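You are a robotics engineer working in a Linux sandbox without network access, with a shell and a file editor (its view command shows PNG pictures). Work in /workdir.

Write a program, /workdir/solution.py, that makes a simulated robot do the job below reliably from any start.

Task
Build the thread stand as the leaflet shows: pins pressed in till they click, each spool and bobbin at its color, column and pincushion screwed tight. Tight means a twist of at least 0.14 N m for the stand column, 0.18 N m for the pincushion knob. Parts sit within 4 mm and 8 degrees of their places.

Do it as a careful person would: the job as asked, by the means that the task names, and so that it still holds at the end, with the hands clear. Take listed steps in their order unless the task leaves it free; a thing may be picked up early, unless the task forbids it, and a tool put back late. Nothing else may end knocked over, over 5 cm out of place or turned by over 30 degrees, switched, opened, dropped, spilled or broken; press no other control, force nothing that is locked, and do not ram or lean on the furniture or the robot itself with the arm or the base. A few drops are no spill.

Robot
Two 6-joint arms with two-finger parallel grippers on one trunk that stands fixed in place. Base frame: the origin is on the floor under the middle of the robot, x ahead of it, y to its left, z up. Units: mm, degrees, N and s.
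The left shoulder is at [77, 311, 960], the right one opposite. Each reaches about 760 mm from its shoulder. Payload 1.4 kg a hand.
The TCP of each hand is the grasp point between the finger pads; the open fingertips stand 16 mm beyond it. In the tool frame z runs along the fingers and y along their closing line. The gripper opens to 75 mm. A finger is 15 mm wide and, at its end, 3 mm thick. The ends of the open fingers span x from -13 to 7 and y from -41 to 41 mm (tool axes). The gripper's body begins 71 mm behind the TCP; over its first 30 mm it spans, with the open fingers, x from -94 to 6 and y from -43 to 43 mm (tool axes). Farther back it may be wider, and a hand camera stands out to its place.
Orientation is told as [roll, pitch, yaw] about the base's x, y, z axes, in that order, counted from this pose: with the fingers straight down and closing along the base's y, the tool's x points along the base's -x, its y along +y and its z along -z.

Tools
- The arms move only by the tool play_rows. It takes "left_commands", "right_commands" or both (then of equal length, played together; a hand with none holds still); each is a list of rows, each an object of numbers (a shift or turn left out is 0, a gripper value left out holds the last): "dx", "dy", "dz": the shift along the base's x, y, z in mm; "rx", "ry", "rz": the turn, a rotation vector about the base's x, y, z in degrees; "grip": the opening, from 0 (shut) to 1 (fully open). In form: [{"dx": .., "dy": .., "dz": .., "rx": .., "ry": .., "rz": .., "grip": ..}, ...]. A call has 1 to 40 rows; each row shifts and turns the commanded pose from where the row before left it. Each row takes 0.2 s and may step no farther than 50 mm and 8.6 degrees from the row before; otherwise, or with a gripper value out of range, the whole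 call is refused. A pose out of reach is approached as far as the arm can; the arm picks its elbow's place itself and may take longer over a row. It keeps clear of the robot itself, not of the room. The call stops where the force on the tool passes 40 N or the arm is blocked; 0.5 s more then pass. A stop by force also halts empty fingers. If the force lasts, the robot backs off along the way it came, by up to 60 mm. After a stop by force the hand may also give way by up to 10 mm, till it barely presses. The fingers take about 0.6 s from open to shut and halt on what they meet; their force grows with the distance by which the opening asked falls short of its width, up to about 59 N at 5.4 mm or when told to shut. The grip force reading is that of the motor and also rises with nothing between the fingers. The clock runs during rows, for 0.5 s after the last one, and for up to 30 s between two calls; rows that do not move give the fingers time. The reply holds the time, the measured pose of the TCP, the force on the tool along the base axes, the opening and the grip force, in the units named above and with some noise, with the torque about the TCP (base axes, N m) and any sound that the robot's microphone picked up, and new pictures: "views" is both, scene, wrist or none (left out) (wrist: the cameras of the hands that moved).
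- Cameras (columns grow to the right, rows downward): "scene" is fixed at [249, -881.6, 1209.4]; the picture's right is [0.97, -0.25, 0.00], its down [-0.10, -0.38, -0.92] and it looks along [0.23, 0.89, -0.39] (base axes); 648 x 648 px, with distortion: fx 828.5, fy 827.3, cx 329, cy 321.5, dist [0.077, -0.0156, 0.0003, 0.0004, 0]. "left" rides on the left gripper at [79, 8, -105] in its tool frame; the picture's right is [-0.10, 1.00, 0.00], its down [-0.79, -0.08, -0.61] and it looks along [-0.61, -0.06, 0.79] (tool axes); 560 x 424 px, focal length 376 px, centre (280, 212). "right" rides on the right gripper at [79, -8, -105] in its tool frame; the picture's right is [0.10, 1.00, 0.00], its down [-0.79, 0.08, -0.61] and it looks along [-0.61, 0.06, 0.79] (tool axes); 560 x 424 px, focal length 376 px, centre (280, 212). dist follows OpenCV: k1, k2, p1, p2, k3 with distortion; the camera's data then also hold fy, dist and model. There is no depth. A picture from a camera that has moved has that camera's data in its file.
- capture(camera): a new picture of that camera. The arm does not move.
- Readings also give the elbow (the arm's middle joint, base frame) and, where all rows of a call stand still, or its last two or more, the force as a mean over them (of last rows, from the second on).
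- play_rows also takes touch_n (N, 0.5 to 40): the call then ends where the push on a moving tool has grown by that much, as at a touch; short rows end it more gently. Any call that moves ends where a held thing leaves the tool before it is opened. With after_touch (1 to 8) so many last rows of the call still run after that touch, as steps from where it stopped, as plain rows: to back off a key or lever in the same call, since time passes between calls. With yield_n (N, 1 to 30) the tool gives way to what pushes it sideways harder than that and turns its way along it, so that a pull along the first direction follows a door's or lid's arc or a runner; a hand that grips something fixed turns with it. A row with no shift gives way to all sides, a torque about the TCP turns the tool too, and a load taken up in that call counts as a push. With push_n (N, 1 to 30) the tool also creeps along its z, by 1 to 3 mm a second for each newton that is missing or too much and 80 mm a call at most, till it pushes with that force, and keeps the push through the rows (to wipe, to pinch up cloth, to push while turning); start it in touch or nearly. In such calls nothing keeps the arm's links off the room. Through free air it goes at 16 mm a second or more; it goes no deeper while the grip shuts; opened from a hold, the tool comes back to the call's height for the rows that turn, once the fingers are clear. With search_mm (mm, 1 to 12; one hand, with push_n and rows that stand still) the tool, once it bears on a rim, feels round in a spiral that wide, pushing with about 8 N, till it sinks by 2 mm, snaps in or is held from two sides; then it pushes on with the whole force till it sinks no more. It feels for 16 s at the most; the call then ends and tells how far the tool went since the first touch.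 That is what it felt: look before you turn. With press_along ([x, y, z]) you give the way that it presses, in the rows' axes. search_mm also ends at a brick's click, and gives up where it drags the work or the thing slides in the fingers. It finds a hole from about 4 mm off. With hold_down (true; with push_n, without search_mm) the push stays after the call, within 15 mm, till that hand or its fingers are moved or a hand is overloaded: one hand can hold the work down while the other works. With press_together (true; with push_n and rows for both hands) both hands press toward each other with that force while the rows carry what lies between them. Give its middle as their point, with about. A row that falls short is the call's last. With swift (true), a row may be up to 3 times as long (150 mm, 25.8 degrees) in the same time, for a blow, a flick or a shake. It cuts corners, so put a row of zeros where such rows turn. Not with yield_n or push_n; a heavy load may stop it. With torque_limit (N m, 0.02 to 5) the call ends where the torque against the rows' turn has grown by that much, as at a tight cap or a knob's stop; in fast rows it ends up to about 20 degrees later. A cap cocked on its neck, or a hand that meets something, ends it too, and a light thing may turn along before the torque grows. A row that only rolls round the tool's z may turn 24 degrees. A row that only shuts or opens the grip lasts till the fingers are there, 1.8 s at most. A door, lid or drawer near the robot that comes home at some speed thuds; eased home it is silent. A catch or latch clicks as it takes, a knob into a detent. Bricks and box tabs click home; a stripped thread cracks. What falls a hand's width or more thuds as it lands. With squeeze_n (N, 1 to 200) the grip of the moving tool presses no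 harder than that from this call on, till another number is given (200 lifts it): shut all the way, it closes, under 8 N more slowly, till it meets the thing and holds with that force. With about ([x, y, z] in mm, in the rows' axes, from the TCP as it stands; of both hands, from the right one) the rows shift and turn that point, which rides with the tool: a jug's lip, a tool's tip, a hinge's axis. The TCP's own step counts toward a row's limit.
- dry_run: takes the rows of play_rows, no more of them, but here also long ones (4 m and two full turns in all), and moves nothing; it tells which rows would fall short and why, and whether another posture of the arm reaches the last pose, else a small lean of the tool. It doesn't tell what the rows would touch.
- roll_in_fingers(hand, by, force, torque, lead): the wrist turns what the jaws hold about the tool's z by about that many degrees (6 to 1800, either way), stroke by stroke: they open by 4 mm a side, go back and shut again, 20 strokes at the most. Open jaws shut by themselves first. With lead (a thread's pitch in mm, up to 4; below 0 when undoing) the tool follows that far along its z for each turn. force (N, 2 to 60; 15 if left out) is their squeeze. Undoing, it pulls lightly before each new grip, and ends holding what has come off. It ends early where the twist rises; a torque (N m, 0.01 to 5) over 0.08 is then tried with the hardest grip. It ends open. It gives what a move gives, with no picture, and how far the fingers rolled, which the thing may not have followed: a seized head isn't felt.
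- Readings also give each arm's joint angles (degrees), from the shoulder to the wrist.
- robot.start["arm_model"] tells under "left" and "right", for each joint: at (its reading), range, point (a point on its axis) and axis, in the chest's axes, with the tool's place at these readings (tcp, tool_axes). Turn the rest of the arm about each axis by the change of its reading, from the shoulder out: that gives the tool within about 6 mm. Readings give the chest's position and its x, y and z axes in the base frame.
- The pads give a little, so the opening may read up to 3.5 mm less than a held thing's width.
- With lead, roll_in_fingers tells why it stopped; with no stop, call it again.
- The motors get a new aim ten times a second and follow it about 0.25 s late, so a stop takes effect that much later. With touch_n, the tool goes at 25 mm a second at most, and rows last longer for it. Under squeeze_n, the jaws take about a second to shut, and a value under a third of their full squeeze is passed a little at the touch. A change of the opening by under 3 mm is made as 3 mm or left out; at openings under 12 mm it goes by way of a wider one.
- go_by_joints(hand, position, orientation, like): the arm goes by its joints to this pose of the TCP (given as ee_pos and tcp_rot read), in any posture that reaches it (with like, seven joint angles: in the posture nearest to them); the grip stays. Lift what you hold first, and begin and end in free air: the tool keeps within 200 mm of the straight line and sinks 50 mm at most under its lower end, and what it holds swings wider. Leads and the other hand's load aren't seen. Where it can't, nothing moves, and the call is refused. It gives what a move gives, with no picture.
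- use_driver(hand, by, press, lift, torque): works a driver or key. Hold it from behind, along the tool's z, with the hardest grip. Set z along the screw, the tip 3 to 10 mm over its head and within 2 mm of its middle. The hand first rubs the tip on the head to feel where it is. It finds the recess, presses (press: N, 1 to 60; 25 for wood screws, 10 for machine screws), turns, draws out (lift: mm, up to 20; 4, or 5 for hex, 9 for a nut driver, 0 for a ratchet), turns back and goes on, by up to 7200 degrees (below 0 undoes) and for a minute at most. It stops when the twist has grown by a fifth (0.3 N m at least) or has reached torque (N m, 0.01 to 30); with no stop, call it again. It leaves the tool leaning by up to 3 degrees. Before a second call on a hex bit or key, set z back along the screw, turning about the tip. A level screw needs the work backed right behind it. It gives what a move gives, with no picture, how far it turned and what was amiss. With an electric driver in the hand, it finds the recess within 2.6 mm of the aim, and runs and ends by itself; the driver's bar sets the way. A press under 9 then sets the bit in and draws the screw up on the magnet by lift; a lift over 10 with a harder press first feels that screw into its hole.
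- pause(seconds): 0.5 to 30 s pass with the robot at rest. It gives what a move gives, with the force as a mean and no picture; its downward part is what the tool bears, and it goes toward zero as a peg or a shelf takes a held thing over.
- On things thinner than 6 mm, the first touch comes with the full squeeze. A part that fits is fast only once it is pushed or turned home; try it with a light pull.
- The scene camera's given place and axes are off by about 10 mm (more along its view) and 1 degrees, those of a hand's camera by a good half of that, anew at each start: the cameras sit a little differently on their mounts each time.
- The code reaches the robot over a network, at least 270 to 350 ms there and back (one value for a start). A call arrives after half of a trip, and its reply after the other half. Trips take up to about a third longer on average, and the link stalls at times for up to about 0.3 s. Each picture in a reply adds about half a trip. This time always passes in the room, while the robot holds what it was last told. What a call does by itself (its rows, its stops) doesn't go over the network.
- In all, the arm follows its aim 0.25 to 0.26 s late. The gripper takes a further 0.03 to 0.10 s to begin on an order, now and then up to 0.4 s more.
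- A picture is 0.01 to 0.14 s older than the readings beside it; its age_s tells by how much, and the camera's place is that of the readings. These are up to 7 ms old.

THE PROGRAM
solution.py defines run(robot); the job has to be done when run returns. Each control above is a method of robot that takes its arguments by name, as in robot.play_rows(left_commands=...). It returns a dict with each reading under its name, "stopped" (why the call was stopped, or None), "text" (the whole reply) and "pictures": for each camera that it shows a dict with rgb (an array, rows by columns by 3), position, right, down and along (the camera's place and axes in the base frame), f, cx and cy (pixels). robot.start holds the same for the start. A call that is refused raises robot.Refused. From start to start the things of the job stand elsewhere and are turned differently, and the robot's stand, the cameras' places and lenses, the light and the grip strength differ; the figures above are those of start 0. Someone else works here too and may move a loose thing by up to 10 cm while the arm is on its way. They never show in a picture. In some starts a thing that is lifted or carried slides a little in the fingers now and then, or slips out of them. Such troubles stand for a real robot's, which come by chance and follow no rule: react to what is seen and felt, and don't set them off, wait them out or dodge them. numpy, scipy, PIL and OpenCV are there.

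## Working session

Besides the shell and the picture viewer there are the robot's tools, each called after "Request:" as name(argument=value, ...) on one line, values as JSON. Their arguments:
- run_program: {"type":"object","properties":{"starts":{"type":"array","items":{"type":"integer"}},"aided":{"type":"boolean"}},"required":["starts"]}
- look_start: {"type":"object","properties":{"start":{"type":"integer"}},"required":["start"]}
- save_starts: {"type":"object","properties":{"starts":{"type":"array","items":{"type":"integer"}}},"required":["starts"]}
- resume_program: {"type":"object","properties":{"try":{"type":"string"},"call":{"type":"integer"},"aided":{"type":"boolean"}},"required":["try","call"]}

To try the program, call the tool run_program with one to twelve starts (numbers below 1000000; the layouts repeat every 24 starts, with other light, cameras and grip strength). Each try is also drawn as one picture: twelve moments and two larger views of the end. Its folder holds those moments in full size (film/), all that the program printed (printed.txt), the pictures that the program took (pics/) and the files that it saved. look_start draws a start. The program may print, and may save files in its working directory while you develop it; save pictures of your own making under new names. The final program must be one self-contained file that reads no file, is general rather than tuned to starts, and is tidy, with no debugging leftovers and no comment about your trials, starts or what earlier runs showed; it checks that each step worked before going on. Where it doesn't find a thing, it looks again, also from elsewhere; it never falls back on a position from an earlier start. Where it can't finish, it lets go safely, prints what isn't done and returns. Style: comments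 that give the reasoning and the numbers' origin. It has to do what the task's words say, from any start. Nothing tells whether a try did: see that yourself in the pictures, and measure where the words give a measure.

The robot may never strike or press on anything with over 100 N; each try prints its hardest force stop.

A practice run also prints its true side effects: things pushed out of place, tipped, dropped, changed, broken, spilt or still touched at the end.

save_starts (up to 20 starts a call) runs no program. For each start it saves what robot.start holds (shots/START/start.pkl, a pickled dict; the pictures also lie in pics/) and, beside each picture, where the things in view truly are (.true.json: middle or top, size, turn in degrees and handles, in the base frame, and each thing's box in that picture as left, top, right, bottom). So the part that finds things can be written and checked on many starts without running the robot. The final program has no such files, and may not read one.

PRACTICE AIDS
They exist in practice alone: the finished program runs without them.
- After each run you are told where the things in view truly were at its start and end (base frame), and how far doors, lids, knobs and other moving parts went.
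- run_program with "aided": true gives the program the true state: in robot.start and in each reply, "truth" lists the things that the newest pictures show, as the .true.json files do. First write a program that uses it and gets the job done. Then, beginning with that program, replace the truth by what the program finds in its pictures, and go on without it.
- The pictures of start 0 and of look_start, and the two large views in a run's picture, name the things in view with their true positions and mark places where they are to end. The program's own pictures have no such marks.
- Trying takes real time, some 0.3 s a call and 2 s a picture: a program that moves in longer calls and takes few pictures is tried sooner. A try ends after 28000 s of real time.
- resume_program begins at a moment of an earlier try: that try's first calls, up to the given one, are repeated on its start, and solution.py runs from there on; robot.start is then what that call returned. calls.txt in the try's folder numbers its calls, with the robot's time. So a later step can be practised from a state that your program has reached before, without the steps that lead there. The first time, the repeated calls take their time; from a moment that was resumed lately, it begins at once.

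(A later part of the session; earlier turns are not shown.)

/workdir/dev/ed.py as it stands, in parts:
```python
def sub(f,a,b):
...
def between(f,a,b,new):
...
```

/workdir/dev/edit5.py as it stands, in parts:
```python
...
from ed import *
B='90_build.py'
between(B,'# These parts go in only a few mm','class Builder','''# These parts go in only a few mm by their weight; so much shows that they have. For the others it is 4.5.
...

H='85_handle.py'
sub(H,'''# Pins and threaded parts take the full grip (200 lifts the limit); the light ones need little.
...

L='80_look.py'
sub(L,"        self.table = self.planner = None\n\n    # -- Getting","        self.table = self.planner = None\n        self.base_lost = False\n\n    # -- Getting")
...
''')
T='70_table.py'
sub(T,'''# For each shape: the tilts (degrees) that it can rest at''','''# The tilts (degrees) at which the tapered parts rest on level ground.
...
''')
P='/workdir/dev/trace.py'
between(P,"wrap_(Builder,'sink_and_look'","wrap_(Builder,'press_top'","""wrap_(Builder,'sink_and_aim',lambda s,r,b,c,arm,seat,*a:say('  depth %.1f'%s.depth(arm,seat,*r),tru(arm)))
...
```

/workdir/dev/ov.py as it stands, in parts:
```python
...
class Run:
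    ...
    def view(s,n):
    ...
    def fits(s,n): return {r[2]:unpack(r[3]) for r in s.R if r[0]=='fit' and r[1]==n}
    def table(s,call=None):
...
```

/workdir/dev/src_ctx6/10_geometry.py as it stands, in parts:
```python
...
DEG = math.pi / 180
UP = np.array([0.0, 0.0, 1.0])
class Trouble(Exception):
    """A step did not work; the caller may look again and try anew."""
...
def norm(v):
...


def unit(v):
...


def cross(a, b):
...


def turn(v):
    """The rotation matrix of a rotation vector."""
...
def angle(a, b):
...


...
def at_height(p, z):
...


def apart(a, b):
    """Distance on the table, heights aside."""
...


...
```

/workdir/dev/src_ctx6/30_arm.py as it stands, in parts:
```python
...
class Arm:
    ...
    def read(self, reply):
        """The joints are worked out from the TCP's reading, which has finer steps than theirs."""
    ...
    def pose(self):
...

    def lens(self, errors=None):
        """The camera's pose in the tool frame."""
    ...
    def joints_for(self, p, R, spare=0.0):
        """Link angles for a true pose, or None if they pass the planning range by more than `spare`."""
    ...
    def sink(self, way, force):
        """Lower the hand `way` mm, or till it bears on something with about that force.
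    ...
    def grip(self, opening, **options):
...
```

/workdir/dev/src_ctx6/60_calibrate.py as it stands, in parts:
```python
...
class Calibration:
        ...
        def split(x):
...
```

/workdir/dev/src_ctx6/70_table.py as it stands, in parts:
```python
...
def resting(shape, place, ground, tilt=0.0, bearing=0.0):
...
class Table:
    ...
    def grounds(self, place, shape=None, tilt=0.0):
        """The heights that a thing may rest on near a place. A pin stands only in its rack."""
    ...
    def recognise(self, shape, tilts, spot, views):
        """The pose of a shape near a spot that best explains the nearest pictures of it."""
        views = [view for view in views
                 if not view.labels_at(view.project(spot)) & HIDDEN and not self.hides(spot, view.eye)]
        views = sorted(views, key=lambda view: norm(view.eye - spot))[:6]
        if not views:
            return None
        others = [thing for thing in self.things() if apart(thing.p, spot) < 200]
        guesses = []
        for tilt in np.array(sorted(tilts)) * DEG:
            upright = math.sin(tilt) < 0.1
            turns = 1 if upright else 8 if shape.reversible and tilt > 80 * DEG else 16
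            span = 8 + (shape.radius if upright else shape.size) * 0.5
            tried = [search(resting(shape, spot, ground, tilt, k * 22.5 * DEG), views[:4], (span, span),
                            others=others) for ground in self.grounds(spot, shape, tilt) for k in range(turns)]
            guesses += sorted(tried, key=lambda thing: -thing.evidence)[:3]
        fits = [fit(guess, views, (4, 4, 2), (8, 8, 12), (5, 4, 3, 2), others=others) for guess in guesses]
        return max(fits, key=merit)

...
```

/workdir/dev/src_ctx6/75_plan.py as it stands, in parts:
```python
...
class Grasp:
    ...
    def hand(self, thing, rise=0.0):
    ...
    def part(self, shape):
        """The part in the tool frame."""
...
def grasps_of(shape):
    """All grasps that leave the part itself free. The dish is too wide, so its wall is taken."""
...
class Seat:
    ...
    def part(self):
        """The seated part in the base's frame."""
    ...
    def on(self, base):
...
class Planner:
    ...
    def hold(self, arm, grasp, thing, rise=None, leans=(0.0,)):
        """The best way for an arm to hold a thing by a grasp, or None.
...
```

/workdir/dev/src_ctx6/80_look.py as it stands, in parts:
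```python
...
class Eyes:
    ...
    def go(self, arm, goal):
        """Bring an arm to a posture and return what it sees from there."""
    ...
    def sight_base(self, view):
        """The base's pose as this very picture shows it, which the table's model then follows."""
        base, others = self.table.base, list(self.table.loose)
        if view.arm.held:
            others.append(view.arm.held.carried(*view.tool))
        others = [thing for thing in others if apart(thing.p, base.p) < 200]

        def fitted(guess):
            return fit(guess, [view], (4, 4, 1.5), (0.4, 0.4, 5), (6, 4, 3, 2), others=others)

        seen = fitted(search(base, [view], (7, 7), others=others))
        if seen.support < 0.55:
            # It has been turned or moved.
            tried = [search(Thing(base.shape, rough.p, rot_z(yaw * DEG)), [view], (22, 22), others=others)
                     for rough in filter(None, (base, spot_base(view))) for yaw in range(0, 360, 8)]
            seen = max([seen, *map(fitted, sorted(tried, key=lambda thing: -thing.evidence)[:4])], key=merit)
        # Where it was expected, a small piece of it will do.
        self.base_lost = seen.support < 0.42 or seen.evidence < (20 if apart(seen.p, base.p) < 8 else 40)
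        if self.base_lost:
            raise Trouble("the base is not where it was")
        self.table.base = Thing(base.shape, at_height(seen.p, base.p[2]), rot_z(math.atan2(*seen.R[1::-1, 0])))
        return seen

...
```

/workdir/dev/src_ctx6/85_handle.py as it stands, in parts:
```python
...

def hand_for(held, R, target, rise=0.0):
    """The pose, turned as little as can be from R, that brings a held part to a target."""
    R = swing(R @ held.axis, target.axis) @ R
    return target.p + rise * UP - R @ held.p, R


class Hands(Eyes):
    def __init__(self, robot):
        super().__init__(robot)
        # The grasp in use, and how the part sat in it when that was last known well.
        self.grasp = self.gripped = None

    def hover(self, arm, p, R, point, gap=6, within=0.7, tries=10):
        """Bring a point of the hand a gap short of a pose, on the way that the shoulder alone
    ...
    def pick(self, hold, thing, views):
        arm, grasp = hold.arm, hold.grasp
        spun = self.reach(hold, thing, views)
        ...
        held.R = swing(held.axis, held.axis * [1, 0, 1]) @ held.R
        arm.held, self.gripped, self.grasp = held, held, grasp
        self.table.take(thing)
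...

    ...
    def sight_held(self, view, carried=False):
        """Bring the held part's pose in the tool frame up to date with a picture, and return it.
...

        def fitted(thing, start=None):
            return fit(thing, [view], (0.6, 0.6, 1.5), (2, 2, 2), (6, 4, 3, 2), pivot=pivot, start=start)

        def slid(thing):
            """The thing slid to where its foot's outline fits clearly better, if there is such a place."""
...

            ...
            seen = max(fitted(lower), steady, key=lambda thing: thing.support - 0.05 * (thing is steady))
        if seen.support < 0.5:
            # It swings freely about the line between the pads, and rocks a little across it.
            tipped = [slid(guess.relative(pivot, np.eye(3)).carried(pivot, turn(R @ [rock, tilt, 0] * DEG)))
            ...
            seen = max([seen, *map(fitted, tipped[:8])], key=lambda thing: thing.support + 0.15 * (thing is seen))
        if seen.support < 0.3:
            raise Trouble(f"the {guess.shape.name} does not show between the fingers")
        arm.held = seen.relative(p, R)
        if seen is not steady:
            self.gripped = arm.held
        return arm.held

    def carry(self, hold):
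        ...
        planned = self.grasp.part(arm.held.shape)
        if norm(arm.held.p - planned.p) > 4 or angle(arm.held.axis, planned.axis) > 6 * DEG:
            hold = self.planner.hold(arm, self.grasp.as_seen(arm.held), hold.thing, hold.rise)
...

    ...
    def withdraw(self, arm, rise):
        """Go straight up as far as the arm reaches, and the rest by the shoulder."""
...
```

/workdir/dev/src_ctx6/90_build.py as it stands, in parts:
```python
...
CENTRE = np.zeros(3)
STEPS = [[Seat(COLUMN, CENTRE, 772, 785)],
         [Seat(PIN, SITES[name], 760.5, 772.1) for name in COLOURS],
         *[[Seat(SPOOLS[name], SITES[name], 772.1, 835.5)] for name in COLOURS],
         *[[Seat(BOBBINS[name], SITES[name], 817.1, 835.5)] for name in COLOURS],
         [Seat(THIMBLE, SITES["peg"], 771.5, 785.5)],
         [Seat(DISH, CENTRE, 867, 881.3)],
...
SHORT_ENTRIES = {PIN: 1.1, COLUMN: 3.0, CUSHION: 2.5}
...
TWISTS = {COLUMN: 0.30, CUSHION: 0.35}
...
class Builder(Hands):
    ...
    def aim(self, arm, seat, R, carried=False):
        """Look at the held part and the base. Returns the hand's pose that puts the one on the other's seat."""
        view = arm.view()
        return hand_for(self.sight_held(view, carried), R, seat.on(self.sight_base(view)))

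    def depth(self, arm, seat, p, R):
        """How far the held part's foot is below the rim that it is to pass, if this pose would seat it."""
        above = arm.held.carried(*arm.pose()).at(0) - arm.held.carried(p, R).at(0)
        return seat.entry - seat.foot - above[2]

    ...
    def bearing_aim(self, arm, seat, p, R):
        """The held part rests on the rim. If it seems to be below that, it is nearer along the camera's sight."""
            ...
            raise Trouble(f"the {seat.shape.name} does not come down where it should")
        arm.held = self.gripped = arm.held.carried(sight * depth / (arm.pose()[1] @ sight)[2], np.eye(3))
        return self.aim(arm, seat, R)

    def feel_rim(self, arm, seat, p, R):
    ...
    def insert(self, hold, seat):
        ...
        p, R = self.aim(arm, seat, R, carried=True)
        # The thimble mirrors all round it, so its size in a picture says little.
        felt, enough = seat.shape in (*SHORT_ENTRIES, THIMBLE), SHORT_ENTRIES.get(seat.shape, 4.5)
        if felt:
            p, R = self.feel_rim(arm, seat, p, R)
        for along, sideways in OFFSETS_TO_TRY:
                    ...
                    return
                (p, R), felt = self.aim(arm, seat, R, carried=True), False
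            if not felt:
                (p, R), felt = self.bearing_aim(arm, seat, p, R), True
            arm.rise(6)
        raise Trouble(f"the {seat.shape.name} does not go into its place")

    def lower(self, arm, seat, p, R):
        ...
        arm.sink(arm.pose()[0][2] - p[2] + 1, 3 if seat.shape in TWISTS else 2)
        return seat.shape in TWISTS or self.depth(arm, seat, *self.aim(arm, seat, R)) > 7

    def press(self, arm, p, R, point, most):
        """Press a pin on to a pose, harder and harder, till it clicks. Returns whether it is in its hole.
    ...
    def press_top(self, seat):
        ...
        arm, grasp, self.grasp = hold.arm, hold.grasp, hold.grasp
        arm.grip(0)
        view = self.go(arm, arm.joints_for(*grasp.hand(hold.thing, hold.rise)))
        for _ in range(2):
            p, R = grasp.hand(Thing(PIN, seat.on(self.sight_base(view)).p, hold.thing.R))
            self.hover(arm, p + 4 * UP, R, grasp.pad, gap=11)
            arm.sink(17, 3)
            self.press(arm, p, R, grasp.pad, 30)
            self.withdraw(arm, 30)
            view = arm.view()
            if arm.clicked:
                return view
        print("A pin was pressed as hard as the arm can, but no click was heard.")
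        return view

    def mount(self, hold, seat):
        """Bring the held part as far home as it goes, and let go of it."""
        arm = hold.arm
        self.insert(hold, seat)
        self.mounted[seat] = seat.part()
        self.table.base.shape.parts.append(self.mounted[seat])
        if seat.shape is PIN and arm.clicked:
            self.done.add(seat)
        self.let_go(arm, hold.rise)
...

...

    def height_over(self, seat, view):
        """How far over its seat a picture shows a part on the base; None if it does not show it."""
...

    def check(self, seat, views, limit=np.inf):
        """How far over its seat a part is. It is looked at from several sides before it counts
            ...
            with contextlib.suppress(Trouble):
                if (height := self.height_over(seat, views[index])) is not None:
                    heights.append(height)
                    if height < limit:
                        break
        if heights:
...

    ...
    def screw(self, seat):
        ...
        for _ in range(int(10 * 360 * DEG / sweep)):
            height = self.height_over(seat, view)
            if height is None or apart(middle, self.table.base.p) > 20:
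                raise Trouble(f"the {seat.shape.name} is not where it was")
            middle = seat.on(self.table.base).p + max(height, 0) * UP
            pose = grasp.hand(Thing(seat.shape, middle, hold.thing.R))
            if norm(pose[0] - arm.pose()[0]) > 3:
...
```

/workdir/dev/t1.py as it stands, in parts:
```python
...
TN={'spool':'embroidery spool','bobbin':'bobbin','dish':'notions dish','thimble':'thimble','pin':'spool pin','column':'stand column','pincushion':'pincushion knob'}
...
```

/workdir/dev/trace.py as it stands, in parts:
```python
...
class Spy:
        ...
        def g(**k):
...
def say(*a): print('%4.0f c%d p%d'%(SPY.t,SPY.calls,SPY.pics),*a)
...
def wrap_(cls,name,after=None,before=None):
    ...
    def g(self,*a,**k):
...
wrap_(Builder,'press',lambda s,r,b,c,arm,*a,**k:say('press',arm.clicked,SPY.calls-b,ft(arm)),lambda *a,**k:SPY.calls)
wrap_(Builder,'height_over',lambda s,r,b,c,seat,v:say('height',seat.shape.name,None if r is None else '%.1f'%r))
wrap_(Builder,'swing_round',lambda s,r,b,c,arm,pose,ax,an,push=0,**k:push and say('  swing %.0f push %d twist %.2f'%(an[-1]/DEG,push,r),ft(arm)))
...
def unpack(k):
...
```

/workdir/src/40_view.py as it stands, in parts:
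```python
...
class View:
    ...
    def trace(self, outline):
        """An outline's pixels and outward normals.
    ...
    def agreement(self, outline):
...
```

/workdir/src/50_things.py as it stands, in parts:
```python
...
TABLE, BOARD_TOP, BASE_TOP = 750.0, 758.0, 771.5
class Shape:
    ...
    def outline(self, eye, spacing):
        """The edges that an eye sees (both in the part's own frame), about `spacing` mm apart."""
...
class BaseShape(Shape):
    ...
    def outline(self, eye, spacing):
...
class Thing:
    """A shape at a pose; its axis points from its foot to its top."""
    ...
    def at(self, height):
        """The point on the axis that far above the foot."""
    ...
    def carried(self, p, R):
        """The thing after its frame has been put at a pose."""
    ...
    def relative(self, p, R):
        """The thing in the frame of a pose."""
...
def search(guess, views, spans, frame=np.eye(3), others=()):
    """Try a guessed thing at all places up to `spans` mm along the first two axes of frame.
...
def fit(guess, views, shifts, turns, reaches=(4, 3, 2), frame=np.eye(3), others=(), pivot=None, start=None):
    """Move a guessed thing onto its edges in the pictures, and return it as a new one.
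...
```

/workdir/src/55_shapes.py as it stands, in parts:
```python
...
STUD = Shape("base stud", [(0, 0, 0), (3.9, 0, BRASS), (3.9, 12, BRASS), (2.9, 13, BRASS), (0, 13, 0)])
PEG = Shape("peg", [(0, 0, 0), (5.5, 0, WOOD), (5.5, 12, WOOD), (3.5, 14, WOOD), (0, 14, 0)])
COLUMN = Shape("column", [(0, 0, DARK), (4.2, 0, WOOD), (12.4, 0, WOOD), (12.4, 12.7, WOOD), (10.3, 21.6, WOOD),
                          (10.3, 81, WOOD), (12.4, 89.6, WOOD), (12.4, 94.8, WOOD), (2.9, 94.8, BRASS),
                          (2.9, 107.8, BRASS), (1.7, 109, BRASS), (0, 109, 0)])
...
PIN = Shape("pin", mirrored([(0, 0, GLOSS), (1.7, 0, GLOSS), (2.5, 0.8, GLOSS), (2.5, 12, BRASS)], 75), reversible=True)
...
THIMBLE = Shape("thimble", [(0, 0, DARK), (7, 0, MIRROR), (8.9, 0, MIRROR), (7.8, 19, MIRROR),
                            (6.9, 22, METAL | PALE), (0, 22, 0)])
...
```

View /workdir/dev/m.png

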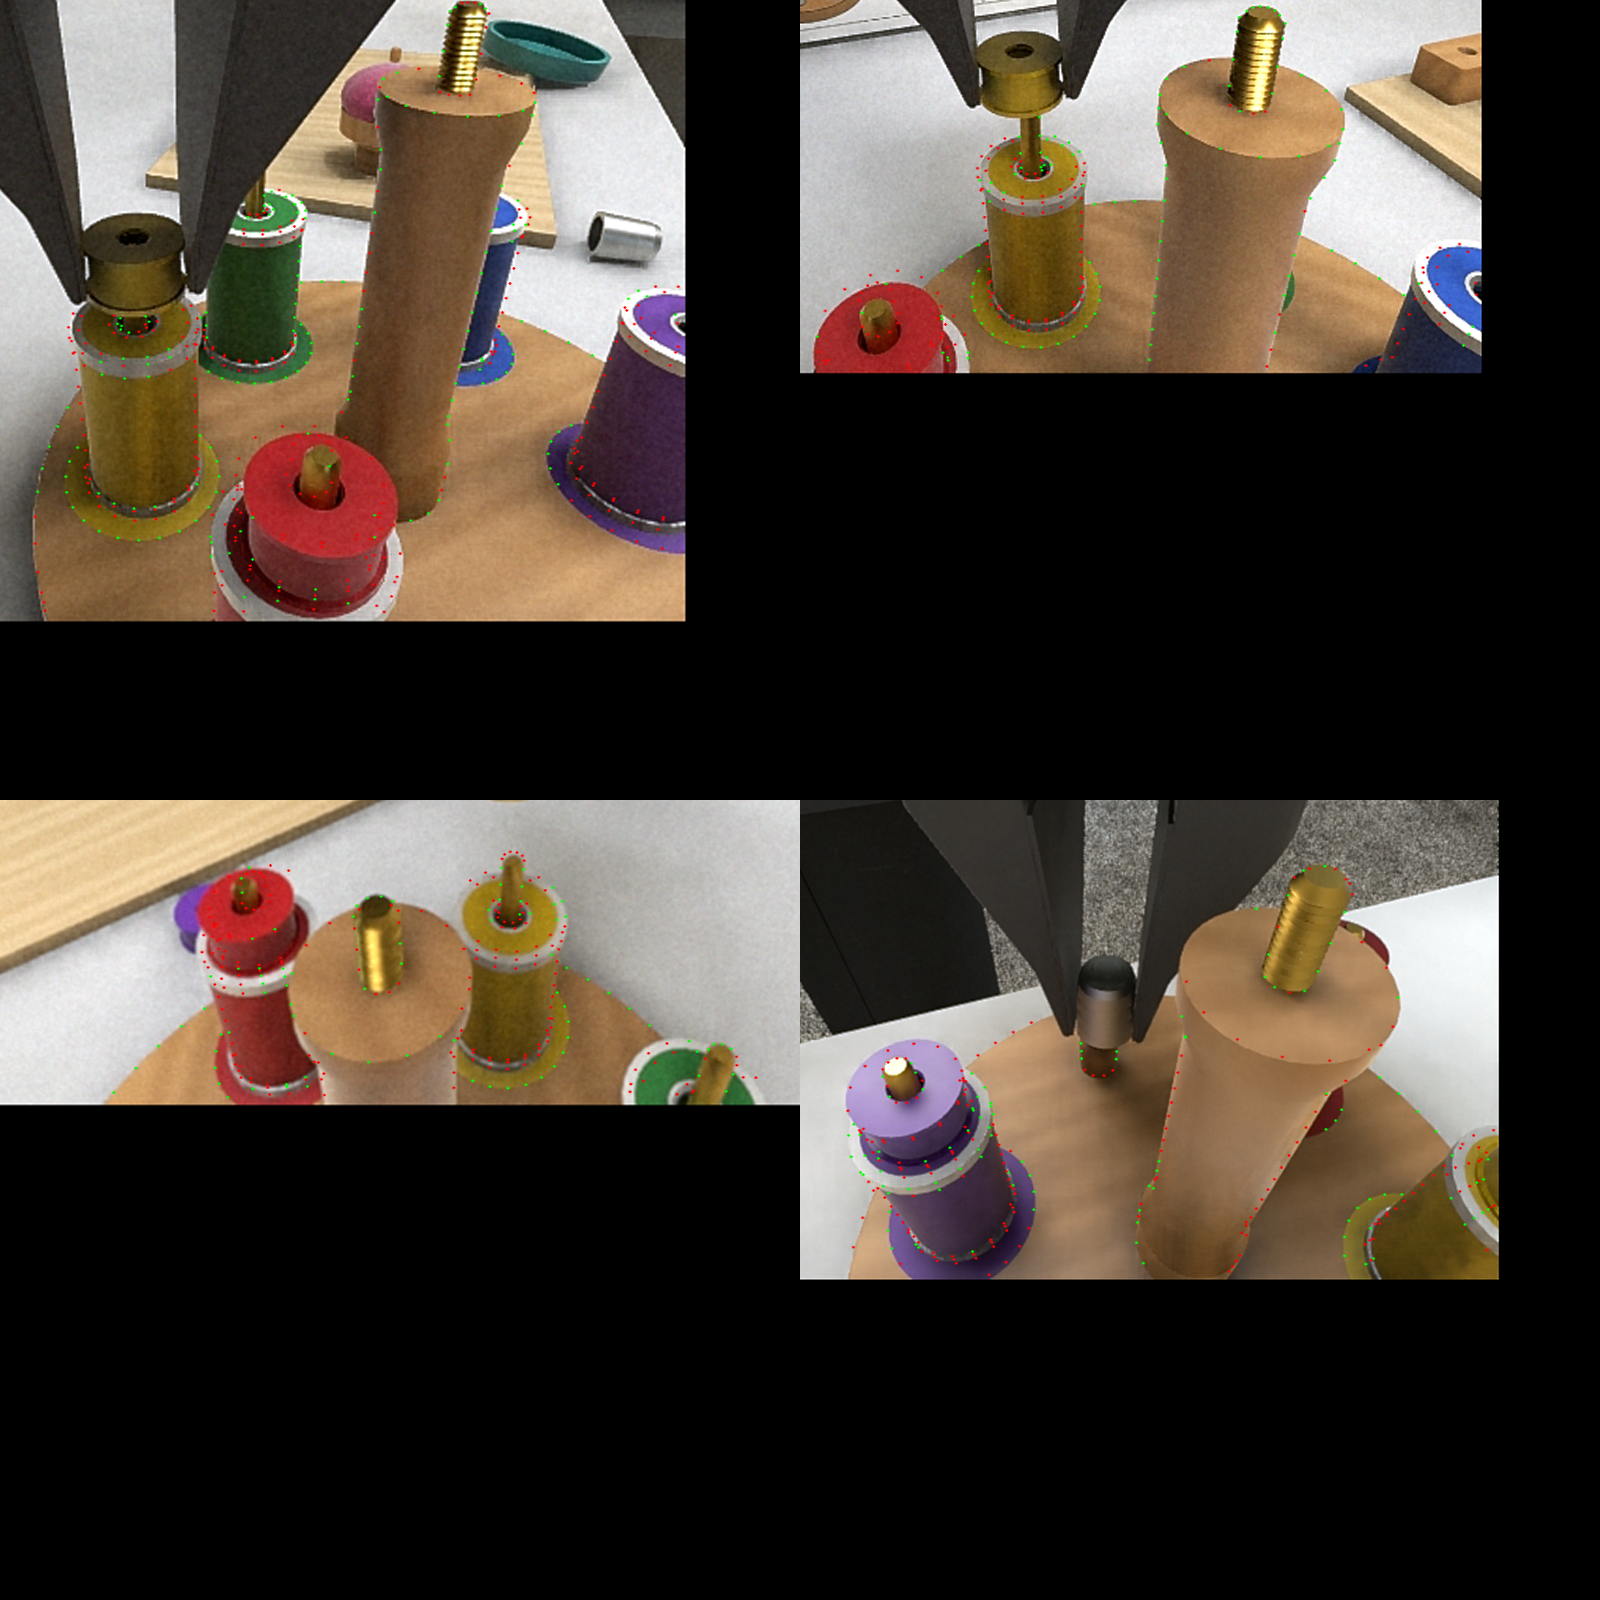

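```bash
cd /workdir && grep -h " height " runs/03[23]*/out.txt | grep -v None | awk '{k=$(NF-1); s[k]=s[k]" "$NF} END{for(k in s) print k":"s[k]}' | cut -c1-700; cd dev; cat > t7.py <<'E'
"""offsets of the mounted parts from their model places, with the base fitted on its own edges"""
from ov import *
np.set_printoptions(precision=2,suppress=True,linewidth=200)
S={}
for d in ('033_start26','033_start36','033_start39','033_start57'):
    r=Run(d)
    ns=[n for n in r.V if 'base' in r.fits(n) and n>90]
    for n in ns[::5]:
        w=r.view(n); b=r.fits(n)['base']; others=[w.held.carried(*w.tool)] if w.held else []
        b=fit(b,[w],(4,4,1.5),(.4,.4,5),(3,2),others=others)
        parts=[p.carried(b.p,b.R) for p in b.shape.parts]
        for p in parts:
            oth=[b]+[x for x in parts if x is not p and not(apart(x.p,p.p)<3 and x.shape in(PIN,STUD,PEG,COLUMN))]+others
            if norm(w.eye-p.p)>230 or p.shape in(STUD,): continue
            f=fit(p,[w],(.02,.02,3),(.02,.02,.02),(5,4,3,2),others=oth)
            if f.support>.45 and f.evidence>12: S.setdefault(p.shape.name.split()[-1],[]).append(f.p[2]-p.p[2])
for k,v in S.items(): print(k,len(v),np.percentile(v,[10,25,50,75,90]))
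E
python t7.py
```

```text
column: 5.8 5.5 5.4 4.8 4.5 4.0 3.5 3.1 2.5 1.8 1.4 0.9 0.3 1.0 1.2 6.3 5.3 5.4 4.8 4.4 4.2 3.4 2.8 2.6 2.1 1.5 0.8 0.2 6.0 5.4 5.3 5.0 4.6 3.8 3.4 3.0 2.6 1.7 1.5 0.8 0.6 -0.2 5.5 6.4 5.9 5.3 4.8 4.5 4.0 3.3 2.9 2.2 1.7 1.0 -0.2 5.7 6.1 5.5 5.3 4.9 4.5 4.1 2.9 2.7 2.6 1.5 0.9 0.7 -1.3 5.9 5.8 5.7 5.2 4.7 4.4 3.8 3.2 2.9 2.5 1.6 1.3 0.6 -0.5 6.3 6.0 5.7 5.4 4.7 4.3 3.7 3.3 3.1 2.4 1.6 1.2 0.3 1.4 6.1 5.8 5.7 5.4 4.9 4.5 3.8 3.3 3.1 2.4 1.5 0.9 0.4 5.8 5.8 5.6 5.0 4.7 4.3 3.7 3.4 2.8 2.3 1.6 1.1 0.3 -0.4 0.1 5.9 4.8 5.5 4.9 4.6 4.1 3.7 3.3 2.6 2.3 1.8 1.4 0.6 0.7 0.6 0.3 0.3 0.2 -0.0 6.0 6.0 5.6 5.4 4.7 4.2 3.8 3.4 3.0 2.1 1.3 0.7 0.5
dish: 0.3 0.3 0.2 0.1 0.0 -0.1 0.1 0.3 0.2 0.5 0.2 0.3 -0.0 0.6 0.4 0.9 0.1 1.1
thimble: 0.3 -1.7 -0.6 -0.2 0.1 -1.3 -1.7 -0.1 2.3 -0.4 -1.6
bobbin: -0.4 -0.8 -2.6 -1.3 -1.7 -0.2 -2.6 -1.4 -1.1 -0.1 -1.8 -0.5 -2.2 -0.7 -0.2 -0.3 -0.9 -0.6 -0.8 -0.9 -2.0 -1.3 -2.3 -1.9 -0.8 0.5 -0.4 -0.5 -0.5 -0.7 -2.5 -1.0 -0.7 -2.5 0.3 -0.3 -0.1 0.0 -1.2 -0.9 -0.4 -0.4 -1.6 -0.4 -0.5 -2.0 -0.7 0.4 -0.0 0.0 -0.3 -0.2 -0.3 -1.9 -0.2 -1.2
spool: 0.1 -0.6 -0.1 1.4 0.2 -0.0 0.4 0.5 -1.0 -0.7 0.1 -1.4 0.0 0.4 -0.9 -0.6 0.3 0.2 -0.7 0.0 0.2 0.6 0.2 -1.1 0.6 0.7 -0.8 -0.3 -0.5 -1.5 0.2 0.2 -0.4 0.1 0.3 1.1 0.3 0.1 0.4 -0.7 -0.2 -0.3 -0.8 -0.2 -0.1 -0.9 -0.7 -0.5 -0.7 0.2 0.2 0.2 0.3 0.5 -0.4 -0.6 -0.8 -0.4 -0.3 0.2 0.2 0.4 0.6 0.8
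pincushion: 4.9 5.3 5.8 5.4 5.0 4.9 4.4 4.0 3.5 3.3 2.9 2.5 1.3 1.0 0.9 0.6 0.5 0.1 0.0 5.9 5.7 6.0 5.7 5.3 5.0 4.6 4.1 3.7 1.7 3.1 2.7 2.4 1.9 1.8 0.9 1.3 0.3 0.2 -0.0 -0.2 5.6 5.8 5.6 5.3 5.1 4.8 4.4 4.1 2.9 2.6 2.3 1.2 1.8 1.1 1.2 0.5 0.9 0.3 -0.1 5.7 5.8 6.4 6.1 5.7 5.5 5.0 4.6 4.3 4.0 3.3 3.0 2.5 2.1 1.9 1.2 0.5 -0.2 0.3 0.1 5.6 5.2 5.9 5.4 5.0 4.9 4.4 4.1 3.5 3.3 2.9 2.6 2.2 1.8 1.3 1.1 1.1 0.3 -0.2 0.3 5.6 5.4 5.4 5.0 4.9 4.3 4.3 4.1 3.7 3.1 2.9 2.1 1.7 1.6 0.7 0.5 0.2 0.2 -0.3 0.6
pin: -0.8 8.2 8.1 8.9 0.2 0.1 -0.6 0.1 -1.2 -0.8 -0.2 0.8 -0.7 -0.2 -0.9 -1.5 -0.4 3.7 8.9 -0.4 -1.0 -0.6 -0.2 10.1 -1.4 0.1 8.2 0.0 8.9 8.7 2.7 6.8 0.0 -0.2 8.4 7.5 -0.7 -0.8 -0.5 9.4 8.6 -0.6 -1.3 -0.1 -1.4 9.3
column 90 [-0.04  0.07  0.27  0.71  1.05]
pin 103 [-1.31 -0.8  -0.37 -0.06  0.28]
peg 31 [-0.53 -0.13  0.06  0.19  0.41]
spool 129 [-0.96 -0.36 -0.01  0.18  0.45]
bobbin 86 [-0.97 -0.53 -0.11  0.16  0.41]
dish 16 [0.02 0.05 0.18 0.34 0.48]
pincushion 9 [0.47 0.77 2.9  3.19 5.25]
```

```bash
cd /workdir/dev && cat > t8.py <<'E'
"""thimble on its peg or not"""
from ov import *
np.set_printoptions(precision=1,suppress=True,linewidth=200)
seat=STEPS[-3][0]
for d in sorted(glob.glob('/workdir/runs/03[23]_*')):
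    d=d.split('/')[-1]; L=open(f'/workdir/runs/{d}/out.txt').read()
    if 'inserted thimble' not in L: continue
    r=Run(d); o=[]
    for n in r.V:
        F=r.fits(n)
        if 'base' not in F or not any(p.shape is THIMBLE for p in F['base'].shape.parts) or n%2 and 'cushion' in str([p.shape.name for p in F['base'].shape.parts]): continue
        w=r.view(n); b=F['base']; target=seat.on(b); parts=[p.carried(b.p,b.R) for p in b.shape.parts]; others=[b]+[p for p in parts if p.shape is not THIMBLE]
        start=max((target.carried(h*UP,np.eye(3)) for h in np.arange(-1,16)),key=lambda t:w.agreement(t.outline(w,others)))
        seen=fit(start,[w],(.4,.4,1),(2,2,1),others=others); peg=[p for p in parts if p.shape is PEG][0]
        pf=fit(peg,[w],(.4,.4,.4),(.2,.2,1),others=others)
        if seen.in_sight>15: o.append('%d:h%.0f,s%.2f,e%.0f/p%.2f'%(n,seen.p[2]-target.p[2],seen.support,seen.evidence,pf.support))
    print(d,' '.join(o))
E
python t8.py
```

```text
032_start1 156:h0,s0.59,e40/p0.33 162:h0,s0.49,e20/p0.07 163:h0,s0.32,e14/p0.15 164:h0,s0.47,e20/p0.13 165:h12,s0.09,e3/p0.06 173:h-0,s0.67,e16/p0.31 174:h-0,s0.68,e14/p0.28 175:h1,s0.65,e13/p0.22 176:h1,s0.73,e15/p0.12 177:h0,s0.70,e15/p0.30 178:h0,s0.68,e13/p0.27 179:h0,s0.69,e13/p0.20 180:h0,s0.60,e11/p0.21 181:h0,s0.63,e11/p0.21 182:h-0,s0.70,e13/p0.10 183:h0,s0.60,e13/p0.25 184:h0,s0.77,e15/p0.18 185:h-0,s0.73,e14/p0.16 186:h-1,s0.67,e14/p0.25
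032_start14 184:h-1,s0.66,e36/p0.07 190:h0,s0.66,e28/p0.12 191:h0,s0.67,e31/p0.20 192:h0,s0.79,e36/p0.13 193:h0,s0.76,e39/p0.20 194:h1,s0.67,e32/p0.19 195:h-0,s0.82,e22/p0.08
032_start21 172:h-3,s0.13,e6/p0.19 173:h16,s0.25,e13/p0.59 174:h-2,s0.38,e22/p0.67 175:h-1,s0.30,e15/p0.45 176:h7,s0.23,e9/p0.64
032_start8 165:h0,s0.85,e53/p0.32 171:h0,s0.22,e9/p0.08 172:h10,s0.13,e6/p0.02 173:h3,s0.15,e6/p0.06 174:h4,s0.16,e7/p0.05 175:h15,s0.23,e9/p0.05 188:h8,s0.48,e8/p0.00 190:h-1,s0.72,e30/p0.12 192:h-1,s0.83,e37/p0.12 194:h-2,s0.84,e37/p0.13 196:h-1,s0.84,e37/p0.16 198:h-2,s0.75,e33/p0.13 200:h-2,s0.80,e35/p0.16 202:h-2,s0.88,e28/p0.21 204:h-2,s0.85,e21/p0.19 206:h-1,s0.74,e13/p0.17
033_start26 276:h-2,s0.81,e52/p0.34 282:h4,s0.86,e15/p0.00 284:h3,s0.88,e18/p0.18 287:h2,s0.83,e17/p0.02 288:h2,s0.85,e22/p0.24 320:h-1,s0.70,e27/p0.25
033_start36 298:h2,s0.41,e35/p0.69 299:h4,s0.31,e14/p0.69 300:h4,s0.26,e14/p0.80 301:h2,s0.42,e18/p0.81 312:h-1,s0.08,e2/p0.64 313:h10,s0.07,e2/p0.67 326:h-0,s0.34,e14/p0.81 328:h1,s0.29,e12/p0.66 330:h12,s0.30,e14/p0.79 332:h12,s0.28,e13/p0.74 334:h0,s0.31,e13/p0.80 336:h-1,s0.30,e13/p0.79 338:h-0,s0.29,e13/p0.83 340:h-1,s0.30,e13/p0.83 344:h6,s0.23,e9/p0.75 346:h17,s0.30,e12/p0.78 348:h3,s0.41,e17/p0.86 350:h4,s0.21,e9/p0.79
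033_start39 318:h3,s0.26,e20/p0.77 319:h6,s0.27,e16/p0.76 320:h5,s0.19,e11/p0.77 321:h9,s0.30,e16/p0.77 322:h4,s0.22,e9/p0.83 352:h-0,s0.61,e42/p0.14 358:h3,s0.08,e3/p0.00 359:h15,s0.09,e3/p0.07 360:h-2,s0.14,e6/p0.01 361:h14,s0.05,e2/p0.00 374:h-1,s0.84,e40/p0.17 376:h-0,s0.77,e37/p0.17 378:h-0,s0.77,e38/p0.16 380:h-1,s0.79,e39/p0.15 382:h-1,s0.83,e41/p0.16 384:h-1,s0.74,e36/p0.20 386:h-0,s0.79,e39/p0.23 388:h-1,s0.82,e40/p0.23
```

```bash
cd /workdir && cat > dev/edit7.py <<'E'
from ed import *
sub('80_look.py','seen.support < 0.42 or seen.evidence < (20','seen.support < 0.38 or seen.evidence < (20')
sub('70_table.py','''            turns = 1 if upright else 8 if shape.reversible and tilt > 80 * DEG else 16
            span = 8 + (shape.radius if upright else shape.size) * 0.5
            tried = [search(resting(shape, spot, ground, tilt, k * 22.5 * DEG), views[:4], (span, span),
                            others=others) for ground in self.grounds(spot, shape, tilt) for k in range(turns)]''',
'''            # A long part has to be tried in finer steps.
            bearings = np.arange(0, 1 if upright else 180 if shape.reversible and tilt > 80 * DEG else 360,
                                 6 if shape in (PIN, COLUMN) else 22.5) * DEG
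            span = 8 + (shape.radius if upright else shape.size) * 0.5
            tried = [search(resting(shape, spot, ground, tilt, bearing), views[:4], (span, span), others=others)
                     for ground in self.grounds(spot, shape, tilt) for bearing in bearings]''')
# --- the held part
sub('85_handle.py','''

def hand_for(''','''# How far a picture may shift (mm) and turn (degrees) a held part from where it was gripped: across the
# camera's sight, sideways and along it. A pin is too thin to show its distance or its lean along the
# sight, and the thimble mirrors the fingers, so these are left as they were picked up.
FREEDOMS = {PIN: ((1, 0.5, 0.05), (1, 0.1, 1)), THIMBLE: ((1, 0.05, 0.05), (0.1, 0.1, 0.1))}
USUAL_FREEDOM = ((1.2, 0.6, 1), (2, 2, 2))


def hand_for(''')
sub('85_handle.py','''        # The grasp in use, and how the part sat in it when that was last known well.
        self.grasp = self.gripped = None
''','''        # The grasp in use, how the part sat in it when that was last known well, and whether by touch.
        self.grasp, self.gripped, self.felt = None, None, False
''')
sub('85_handle.py','arm.held, self.gripped, self.grasp = held, held, grasp','arm.held, self.gripped, self.grasp, self.felt = held, held, grasp, False')
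sub('85_handle.py','''
        def fitted(thing, start=None):
            return fit(thing, [view], (0.6, 0.6, 1.5), (2, 2, 2), (6, 4, 3, 2), pivot=pivot, start=start)
''','''        shifts, turns = FREEDOMS.get(guess.shape, USUAL_FREEDOM)
        sight = unit(guess.at(0) - view.eye)
        across = unit(cross(R[:, 1], sight))

        def fitted(thing, start=None):
            return fit(thing, [view], (*shifts[:2], 0.05) if self.felt else shifts, turns, (6, 4, 3, 2),
                       np.c_[across, cross(sight, across), sight], pivot=thing.at(0), start=start)
''')
sub('85_handle.py','''        if seen.support < 0.5:
            # It swings''','''        if seen.support < (0.35 if guess.shape in FREEDOMS else 0.5):
            # It swings''')
sub('85_handle.py','''        if seen.support < 0.3:
            raise Trouble(f"the {guess.shape.name} does not show between the fingers")
        arm.held = seen.relative(p, R)
        if seen is not steady:
            self.gripped = arm.held
        return arm.held''','''        if seen.support > 0.3:
            arm.held = seen.relative(p, R)
            if seen is not steady:
                self.gripped, self.felt = arm.held, False
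        elif carried:
            raise Trouble(f"the {guess.shape.name} does not show between the fingers")
        return arm.held''')
sub('85_handle.py','angle(arm.held.axis, planned.axis) > 6 * DEG','angle(arm.held.axis, planned.axis) > 4 * DEG')
# --- inserting
sub('90_build.py','''        view = arm.view()
        return hand_for(self.sight_held(view, carried), R, seat.on(self.sight_base(view)))
''','''        view = arm.view()
        held = self.sight_held(view, carried)
        # Making up for more would take the hand out of the room that was planned for it.
        if angle(R @ held.axis, UP) > 8 * DEG:
            raise Trouble(f"the {seat.shape.name} has tipped in the fingers")
        return hand_for(held, R, seat.on(self.sight_base(view)))
''')
sub('90_build.py','''sight)[2], np.eye(3))
        return self.aim''','''sight)[2], np.eye(3))
        self.felt = True
        return self.aim''')
sub('90_build.py','''        # The thimble mirrors all round it, so its size in a picture says little.
        felt, enough = seat.shape in (*SHORT_ENTRIES, THIMBLE), SHORT_ENTRIES.get(seat.shape, 4.5)
        if felt:
''','''        enough = SHORT_ENTRIES.get(seat.shape, 4.5)
        if seat.shape in (*SHORT_ENTRIES, *FREEDOMS):
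''')
sub('90_build.py','''                (p, R), felt = self.aim(arm, seat, R, carried=True), False
            if not felt:
                (p, R), felt = self.bearing_aim(arm, seat, p, R), True
''','''                (p, R), self.felt = self.aim(arm, seat, R, carried=True), False
            if not self.felt:
                p, R = self.bearing_aim(arm, seat, p, R)
''')
sub('90_build.py','return seat.shape in TWISTS or self.depth(','return self.felt or self.depth(')
between('90_build.py','''        arm.grip(0)
        view = self.go(''','''    def mount(''','''        arm.grip(0)
        view, presses = self.go(arm, arm.joints_for(*grasp.hand(hold.thing, hold.rise))), 0
        for _ in range(4):
            pin = self.off_seat(seat, view)
            p, R = grasp.hand(Thing(PIN, seat.on(self.sight_base(view)).p, hold.thing.R))
            self.hover(arm, p + at_height(pin.at(PIN.height) if pin else CENTRE, 4), R, grasp.pad, gap=11)
            arm.sink(arm.pose()[0][2] - p[2] + 8, 3)
            arm.clicked = False
            # Fingers that have missed the top sink on beside it.
            if arm.pose()[0][2] > p[2] - 5.5:
                self.press(arm, p, R, grasp.pad, 30)
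                presses += 1
            self.withdraw(arm, 30)
            view = arm.view()
            if arm.clicked:
                return view
            if presses == 3:
                print("A pin was pressed as hard as the arm can, but no click was heard.")
                return view
        raise Trouble("the fingers miss the pin's top")

''')
between('90_build.py','    def height_over(','    def check(','''    def off_seat(self, seat, view):
        """A part on the base as a picture shows it, from the middle of its seat; None if it does not show it."""
        base = self.sight_base(view)
        target = seat.on(base)
        others = [base] + [part.carried(base.p, base.R) for part in base.shape.parts if part is not self.mounted[seat]]
        if seat.shape is PIN and seat not in self.done:
            # Until it has clicked, it stands about 4 mm high and may lean by 6 degrees.
            pin = target.relative(target.at(0), np.eye(3))
            tried = [pin.carried(target.at(4), turn(np.array([a, b, 0]) * DEG))
                     for a, b in itertools.product(range(-6, 7, 2), repeat=2)]
        else:
            tried = [target.carried(height * UP, np.eye(3)) for height in np.arange(-1, seat.entry - seat.foot + 2)]
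        start = max(tried, key=lambda thing: view.agreement(thing.outline(view, others)))
        seen = fit(start, [view], (0.4, 0.4, 1), (2, 2, 1), others=others, pivot=start.at(0))
        # The thimble mirrors the wood, so the bare peg could pass for it.
        if seat.shape is THIMBLE:
            peg = next(part for part in others if part.shape is PEG)
            if fit(peg, [view], (0.4, 0.4, 0.4), (0.2, 0.2, 1), others=others).support > 0.5:
                return None
        return seen.relative(target.p, np.eye(3)) if seen.support > 0.42 and seen.evidence > 15 else None

''')
sub('90_build.py','''                if (height := self.height_over(seat, views[index])) is not None:
                    heights.append(height)
                    if height < limit:
''','''                if part := self.off_seat(seat, views[index]):
                    heights.append(part.p[2])
                    if part.p[2] < limit:
''')
sub('90_build.py','''            height = self.height_over(seat, view)
            if height is None or apart(middle, self.table.base.p) > 20:
                raise Trouble(f"the {seat.shape.name} is not where it was")
            middle = seat.on(self.table.base).p + max(height, 0) * UP
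''','''            seen = self.off_seat(seat, view)
            if seen is None or apart(middle, self.table.base.p) > 20:
                raise Trouble(f"the {seat.shape.name} is not where it was")
            height = max(seen.p[2], 0)
            middle = seat.on(self.table.base).p + height * UP
''')
sub('/workdir/dev/trace.py',"""wrap_(Builder,'height_over',lambda s,r,b,c,seat,v:say('height',seat.shape.name,None if r is None else '%.1f'%r))""",
"""wrap_(Builder,'off_seat',lambda s,r,b,c,seat,v:say('height',seat.shape.name,*([None] if r is None else ['s%.2f'%r.support,'t%.0f'%(angle(r.axis,UP)/DEG),'%.1f'%r.p[2]])))""")
E
cd dev && python edit7.py && cat > t9.py <<'E'
"""replay sight_held over whole carries; error against the truth"""
from ov import *
from t1 import TN
np.set_printoptions(precision=1,suppress=True,linewidth=200)
S={}; names=sys.argv[2].split(',')
for d in sorted(glob.glob('/workdir/runs/'+sys.argv[1])):
    d=d.split('/')[-1]; r=Run(d); L0=[l.split() for l in open(f'/workdir/runs/{d}/out.txt')]; L0=[w for w in L0 if len(w)>3 and w[2][0]=='p' and w[2][1:].isdigit()]
    closes={int(w[2][1:])+1 for w in L0 if w[3]=='close'}; bears={int(w[2][1:]) for w in L0 if w[3]=='bears'}
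    H=Hands.__new__(Hands); held=None
    for n in sorted(r.V):
        v=r.V[n]
        if not v['held'] or v['held'][0].split()[-1] not in names: held=None; continue
        if n in closes:
            held=H.gripped=unpack(v['held']); H.felt=False; k=0; H.grasp=copy.copy(grasps_of(held.shape)[0]); H.grasp.width=v['opening']
            rt=[w for w in L0 if w[3]=='route' and int(w[2][1:])<=n][-1]; H.grasp.pad=np.array([H.grasp.pad[0],0,float(rt[6][1:])]); line=[]
        if held is None or k>7: continue
        F=r.fits(n); w=r.view(n); w.arm.held=held; g=H.gripped; k+=1
        try: held=H.sight_held(w,carried=k<3)
        except Trouble as e: print(d,n,e); continue
        if H.gripped is not g: print(d,n,held.shape.name,'SLID',held.p-g.p,'%.0f deg'%(angle(held.axis,g.axis)/DEG),'s%.2f'%held.support)
        if 'base' not in F: continue
        b=F['base']; p,R=w.tool
        if n in bears:
            seat=[s for Ss in STEPS for s in Ss if s.shape is held.shape][0]; dep=seat.entry-BASE_TOP+10-((held.carried(p,R).at(0)-b.p)@b.R)[2]; sight=held.at(0)-w.arm.lens()[0]
            held=H.gripped=held.carried(sight*dep/(R@sight)[2],np.eye(3)); H.felt=True
        T=v['truth']; h=held.carried(p,R); tb=[x for x in T if 'base' in x['name']]; L=[x for x in T if x['name']==TN[h.shape.name.split()[-1]] and norm(x['centre']-h.p)<25]
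        if not tb or not L or 'held' not in F: continue
        t=min(L,key=lambda x:norm(x['centre']-h.p)); f=unit(at_height(-R[:,0],0)); M=np.array([f,cross(UP,f),UP]); true=b.p+np.array(t['centre'])-[*tb[0]['centre'][:2],761.5]; tt=min(t['tilt'],180-t['tilt'])
        S.setdefault((h.shape.name.split()[-1],H.felt),[]).append(np.r_[M@(h.p-true),angle(h.axis,UP)/DEG-tt,M@(F['held'].p-true),angle(F['held'].axis,UP)/DEG-tt])
for k,v in sorted(S.items()): v=np.array(v); print(k,len(v),'new',v[:,:4].mean(0),v[:,:4].std(0),'old',v[:,4:].mean(0),v[:,4:].std(0))
E
(python t9.py '03[23]_*' pin,thimble,dish > t9a.txt 2>&1 &  python t9.py '033_*' spool,bobbin > t9b.txt 2>&1; wait); cat t9a.txt t9b.txt
```

```text
032_start4 155 dish SLID [2.1 0.4 1.7] 2 deg s0.88
033_start26 284 dish SLID [ 2.  -0.3 -1.8] 3 deg s0.87
033_start26 285 dish SLID [0.  0.7 3.2] 6 deg s0.89
033_start36 259 thimble SLID [-2.  -0.1 -3.7] 0 deg s0.52
033_start39 357 dish SLID [0.9 0.3 3.3] 3 deg s0.87
('dish', False) 42 new [ 0.2 -0.1  0.9 -0.3] [0.8 0.4 0.6 0.4] old [ 0.2 -0.1  0.8 -0.3] [0.8 0.4 0.6 0.4]
('dish', True) 7 new [-0.  -0.4  1.   0.6] [1.  0.7 1.1 0.1] old [0.6 0.1 0.3 0.3] [0.5 0.3 0.2 0.2]
('pin', False) 34 new [ 1.7 -0.1 -1.6  0.1] [1.4 0.6 1.  0.6] old [ 1.8 -0.1 -1.8 -0.2] [1.5 0.5 1.  0.7]
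('pin', True) 160 new [-0.2 -0.2 -0.3  0.2] [1.  0.5 0.6 0.9] old [ 0.3 -0.1 -1.1 -0. ] [1.2 0.5 0.9 0.9]
('thimble', False) 32 new [ 0.7  0.1 -0.8 -1. ] [1.6 0.5 1.1 1.4] old [ 1.2  0.2 -1.2 -1.1] [1.6 0.5 1.1 2.5]
('thimble', True) 24 new [-1.7  0.   0.  -0.2] [1.5 0.3 0.9 0.9] old [-1.4 -0.1 -0.1 -1.5] [1.5 0.8 0.7 4.3]
033_start26 171 blue spool SLID [ 0.6 -0.2 13.8] 2 deg s0.54
033_start28 200 red spool SLID [-2.2  0.1 -1.5] 0 deg s0.61
033_start28 221 green spool SLID [-2.7  0.1 -3.5] 0 deg s0.61
033_start39 159 green spool SLID [-2.2 -0.1 -1.8] 0 deg s0.52
('bobbin', False) 79 new [-0.9  0.2  1.2 -0.4] [1.  0.7 0.8 0.8] old [-1.   0.2  1.3 -0.4] [1.  0.7 0.9 0.8]
('bobbin', True) 23 new [-0.2  0.3  0.5 -0.2] [1.1 0.5 0.5 0.8] old [-0.4  0.4  0.6 -0.2] [0.9 0.5 0.5 0.8]
('spool', False) 126 new [-0.7  0.2  0.6  0.4] [1.  0.6 0.9 1.3] old [-1.   0.2  0.8  0.1] [0.8 0.6 0.7 0.5]
('spool', True) 4 new [ 8.  -0.5 -5.6 -3.3] [0.9 0.4 0.3 1.7] old [ 4.8  0.1 -3.4 -3.7] [0.4 0.2 0.3 2.4]
```

```bash
cd /workdir/dev && sed -i "s/^        S.setdefault((h.shape/        if len(sys.argv)>3 and (sys.argv[3]=='a' or abs(angle(h.axis,UP)\/DEG-tt)>2): print(d,n,H.felt,M@(h.p-true),'tilt',M[:2]@h.axis\/DEG,tt,'s%.2f'%held.support,'lean %.0f'%(math.asin(R[2,0])\/-DEG))\n&/" t9.py && (python t9.py '033_*' thimble a > t9a.txt 2>&1 &  python t9.py '033_*' spool b > t9b.txt 2>&1; wait); cat t9a.txt t9b.txt
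```

```text
033_start26 264 False [-1.1 -0.3 -0.7] tilt [1.  1.1] 3 s0.72 lean 5
033_start26 265 True [-1.9 -0.3  0.7] tilt [ 0.2 -1.9] 3 s0.00 lean 6
033_start26 266 True [-1.9  0.   0.3] tilt [0.3 0. ] 2 s0.67 lean 6
033_start26 270 True [-2.4 -0.2 -0.1] tilt [0.8 2. ] 3 s0.62 lean 5
033_start26 271 True [-3.   0.1  0.9] tilt [ 0.9 -1.4] 3 s0.00 lean 5
033_start36 259 thimble SLID [-2.  -0.1 -3.7] 0 deg s0.52
033_start36 260 False [-3.6 -0.4  2.5] tilt [7.5 0. ] 8 s0.48 lean 23
033_start36 261 False [-3.6 -0.7  2.1] tilt [7.2 0.9] 8 s0.47 lean 23
033_start36 262 True [-0.6  0.3  0.8] tilt [8.  0.8] 9 s0.00 lean 22
033_start36 263 True [-1.2 -0.3 -0.9] tilt [-10.6  -2.8] 10 s0.47 lean 41
033_start36 264 True [-1.4 -0.2 -0.4] tilt [-11.4  -1.6] 11 s0.49 lean 42
033_start36 265 True [-1.2  0.2 -0.3] tilt [-10.7  -2. ] 10 s0.51 lean 41
033_start36 266 True [-1.2 -0.1 -1.2] tilt [-15.6  -7.4] 17 s0.58 lean 46
033_start39 298 False [ 3.3 -0.1 -2.2] tilt [1.1 1.9] 3 s0.59 lean 23
033_start39 299 True [-0.9  0.2  0.6] tilt [3.1 2.9] 4 s0.00 lean 21
033_start39 300 True [-0.9  0.5  0.3] tilt [1.8 2.5] 3 s0.42 lean 22
033_start39 301 True [-1.4 -0.2 -0.5] tilt [1.7 2.1] 3 s0.45 lean 22
033_start39 302 True [-1.8  0.1  0. ] tilt [2.3 2.6] 4 s0.44 lean 22
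033_start39 303 True [-2.  -0.1 -0.5] tilt [2.2 2.7] 3 s0.48 lean 22
033_start39 304 True [-1.5 -0.2 -0.8] tilt [1.3 1.6] 3 s0.45 lean 23
033_start39 344 False [ 1.1  0.4 -0. ] tilt [2.7 0.3] 4 s0.55 lean 33
033_start39 345 True [-2.7  0.2  0.7] tilt [2.  5.9] 7 s0.00 lean 34
033_start39 346 True [-2.8  0.4  1.6] tilt [-1.4 12. ] 12 s0.50 lean 38
033_start39 347 True [-2.4  0.3  0.6] tilt [-2.1 10.9] 11 s0.47 lean 39
033_start39 348 True [-3.1  0.1  0.2] tilt [-2.6  9. ] 9 s0.39 lean 39
033_start39 349 True [-3.5 -0.1 -0.1] tilt [-2.8  8.7] 8 s0.49 lean 39
033_start39 350 True [-3.6 -0.1 -0.3] tilt [-1.1  9.1] 9 s0.39 lean 37
('thimble', False) 5 new [-0.8 -0.2  0.3 -1. ] [2.7 0.4 1.7 0.4] old [-0.  -0.2 -0.3 -3.7] [2.4 0.4 1.4 3.3]
('thimble', True) 21 new [-2.   0.   0.1 -0.1] [0.9 0.2 0.7 0.8] old [-1.7 -0.2 -0.  -2. ] [1.2 0.8 0.7 4.4]
033_start26 171 blue spool SLID [ 0.6 -0.2 13.8] 2 deg s0.54
033_start28 200 red spool SLID [-2.2  0.1 -1.5] 0 deg s0.61
033_start28 221 green spool SLID [-2.7  0.1 -3.5] 0 deg s0.61
033_start28 247 True [ 9. -1. -6.] tilt [2.3 0. ] 6 s0.39 lean 29
033_start28 248 True [ 8.6 -0.3 -5.4] tilt [ 1.6 -0.6] 6 s0.36 lean 29
033_start28 249 True [ 7.9 -0.8 -5.7] tilt [1.1 0.4] 6 s0.38 lean 30
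033_start39 159 green spool SLID [-2.2 -0.1 -1.8] 0 deg s0.52
033_start39 163 False [ 0.5 -0.3 -1.2] tilt [ 5.2 -0.2] 1 s0.52 lean 42
033_start39 164 False [ 1.9  0.4 -1.7] tilt [5.2 0. ] 1 s0.55 lean 42
033_start39 178 False [ 0.8 -0.5 -0.1] tilt [4.  0.3] 0 s0.51 lean 42
033_start57 146 False [ 1.6 -1.6 -1.8] tilt [7.2 0. ] 0 s0.48 lean 42
033_start57 147 False [ 1.3 -0.6 -2.1] tilt [ 7.  -0.6] 0 s0.49 lean 42
033_start57 148 False [ 1.5 -0.7 -1.3] tilt [ 7.3 -1.1] 2 s0.48 lean 42
033_start57 149 False [ 2.4 -1.  -2.7] tilt [ 6.3 -0.5] 0 s0.50 lean 42
('spool', False) 126 new [-0.7  0.2  0.6  0.4] [1.  0.6 0.9 1.3] old [-1.   0.2  0.8  0.1] [0.8 0.6 0.7 0.5]
('spool', True) 4 new [ 8.  -0.5 -5.6 -3.3] [0.9 0.4 0.3 1.7] old [ 4.8  0.1 -3.4 -3.7] [0.4 0.2 0.3 2.4]
```

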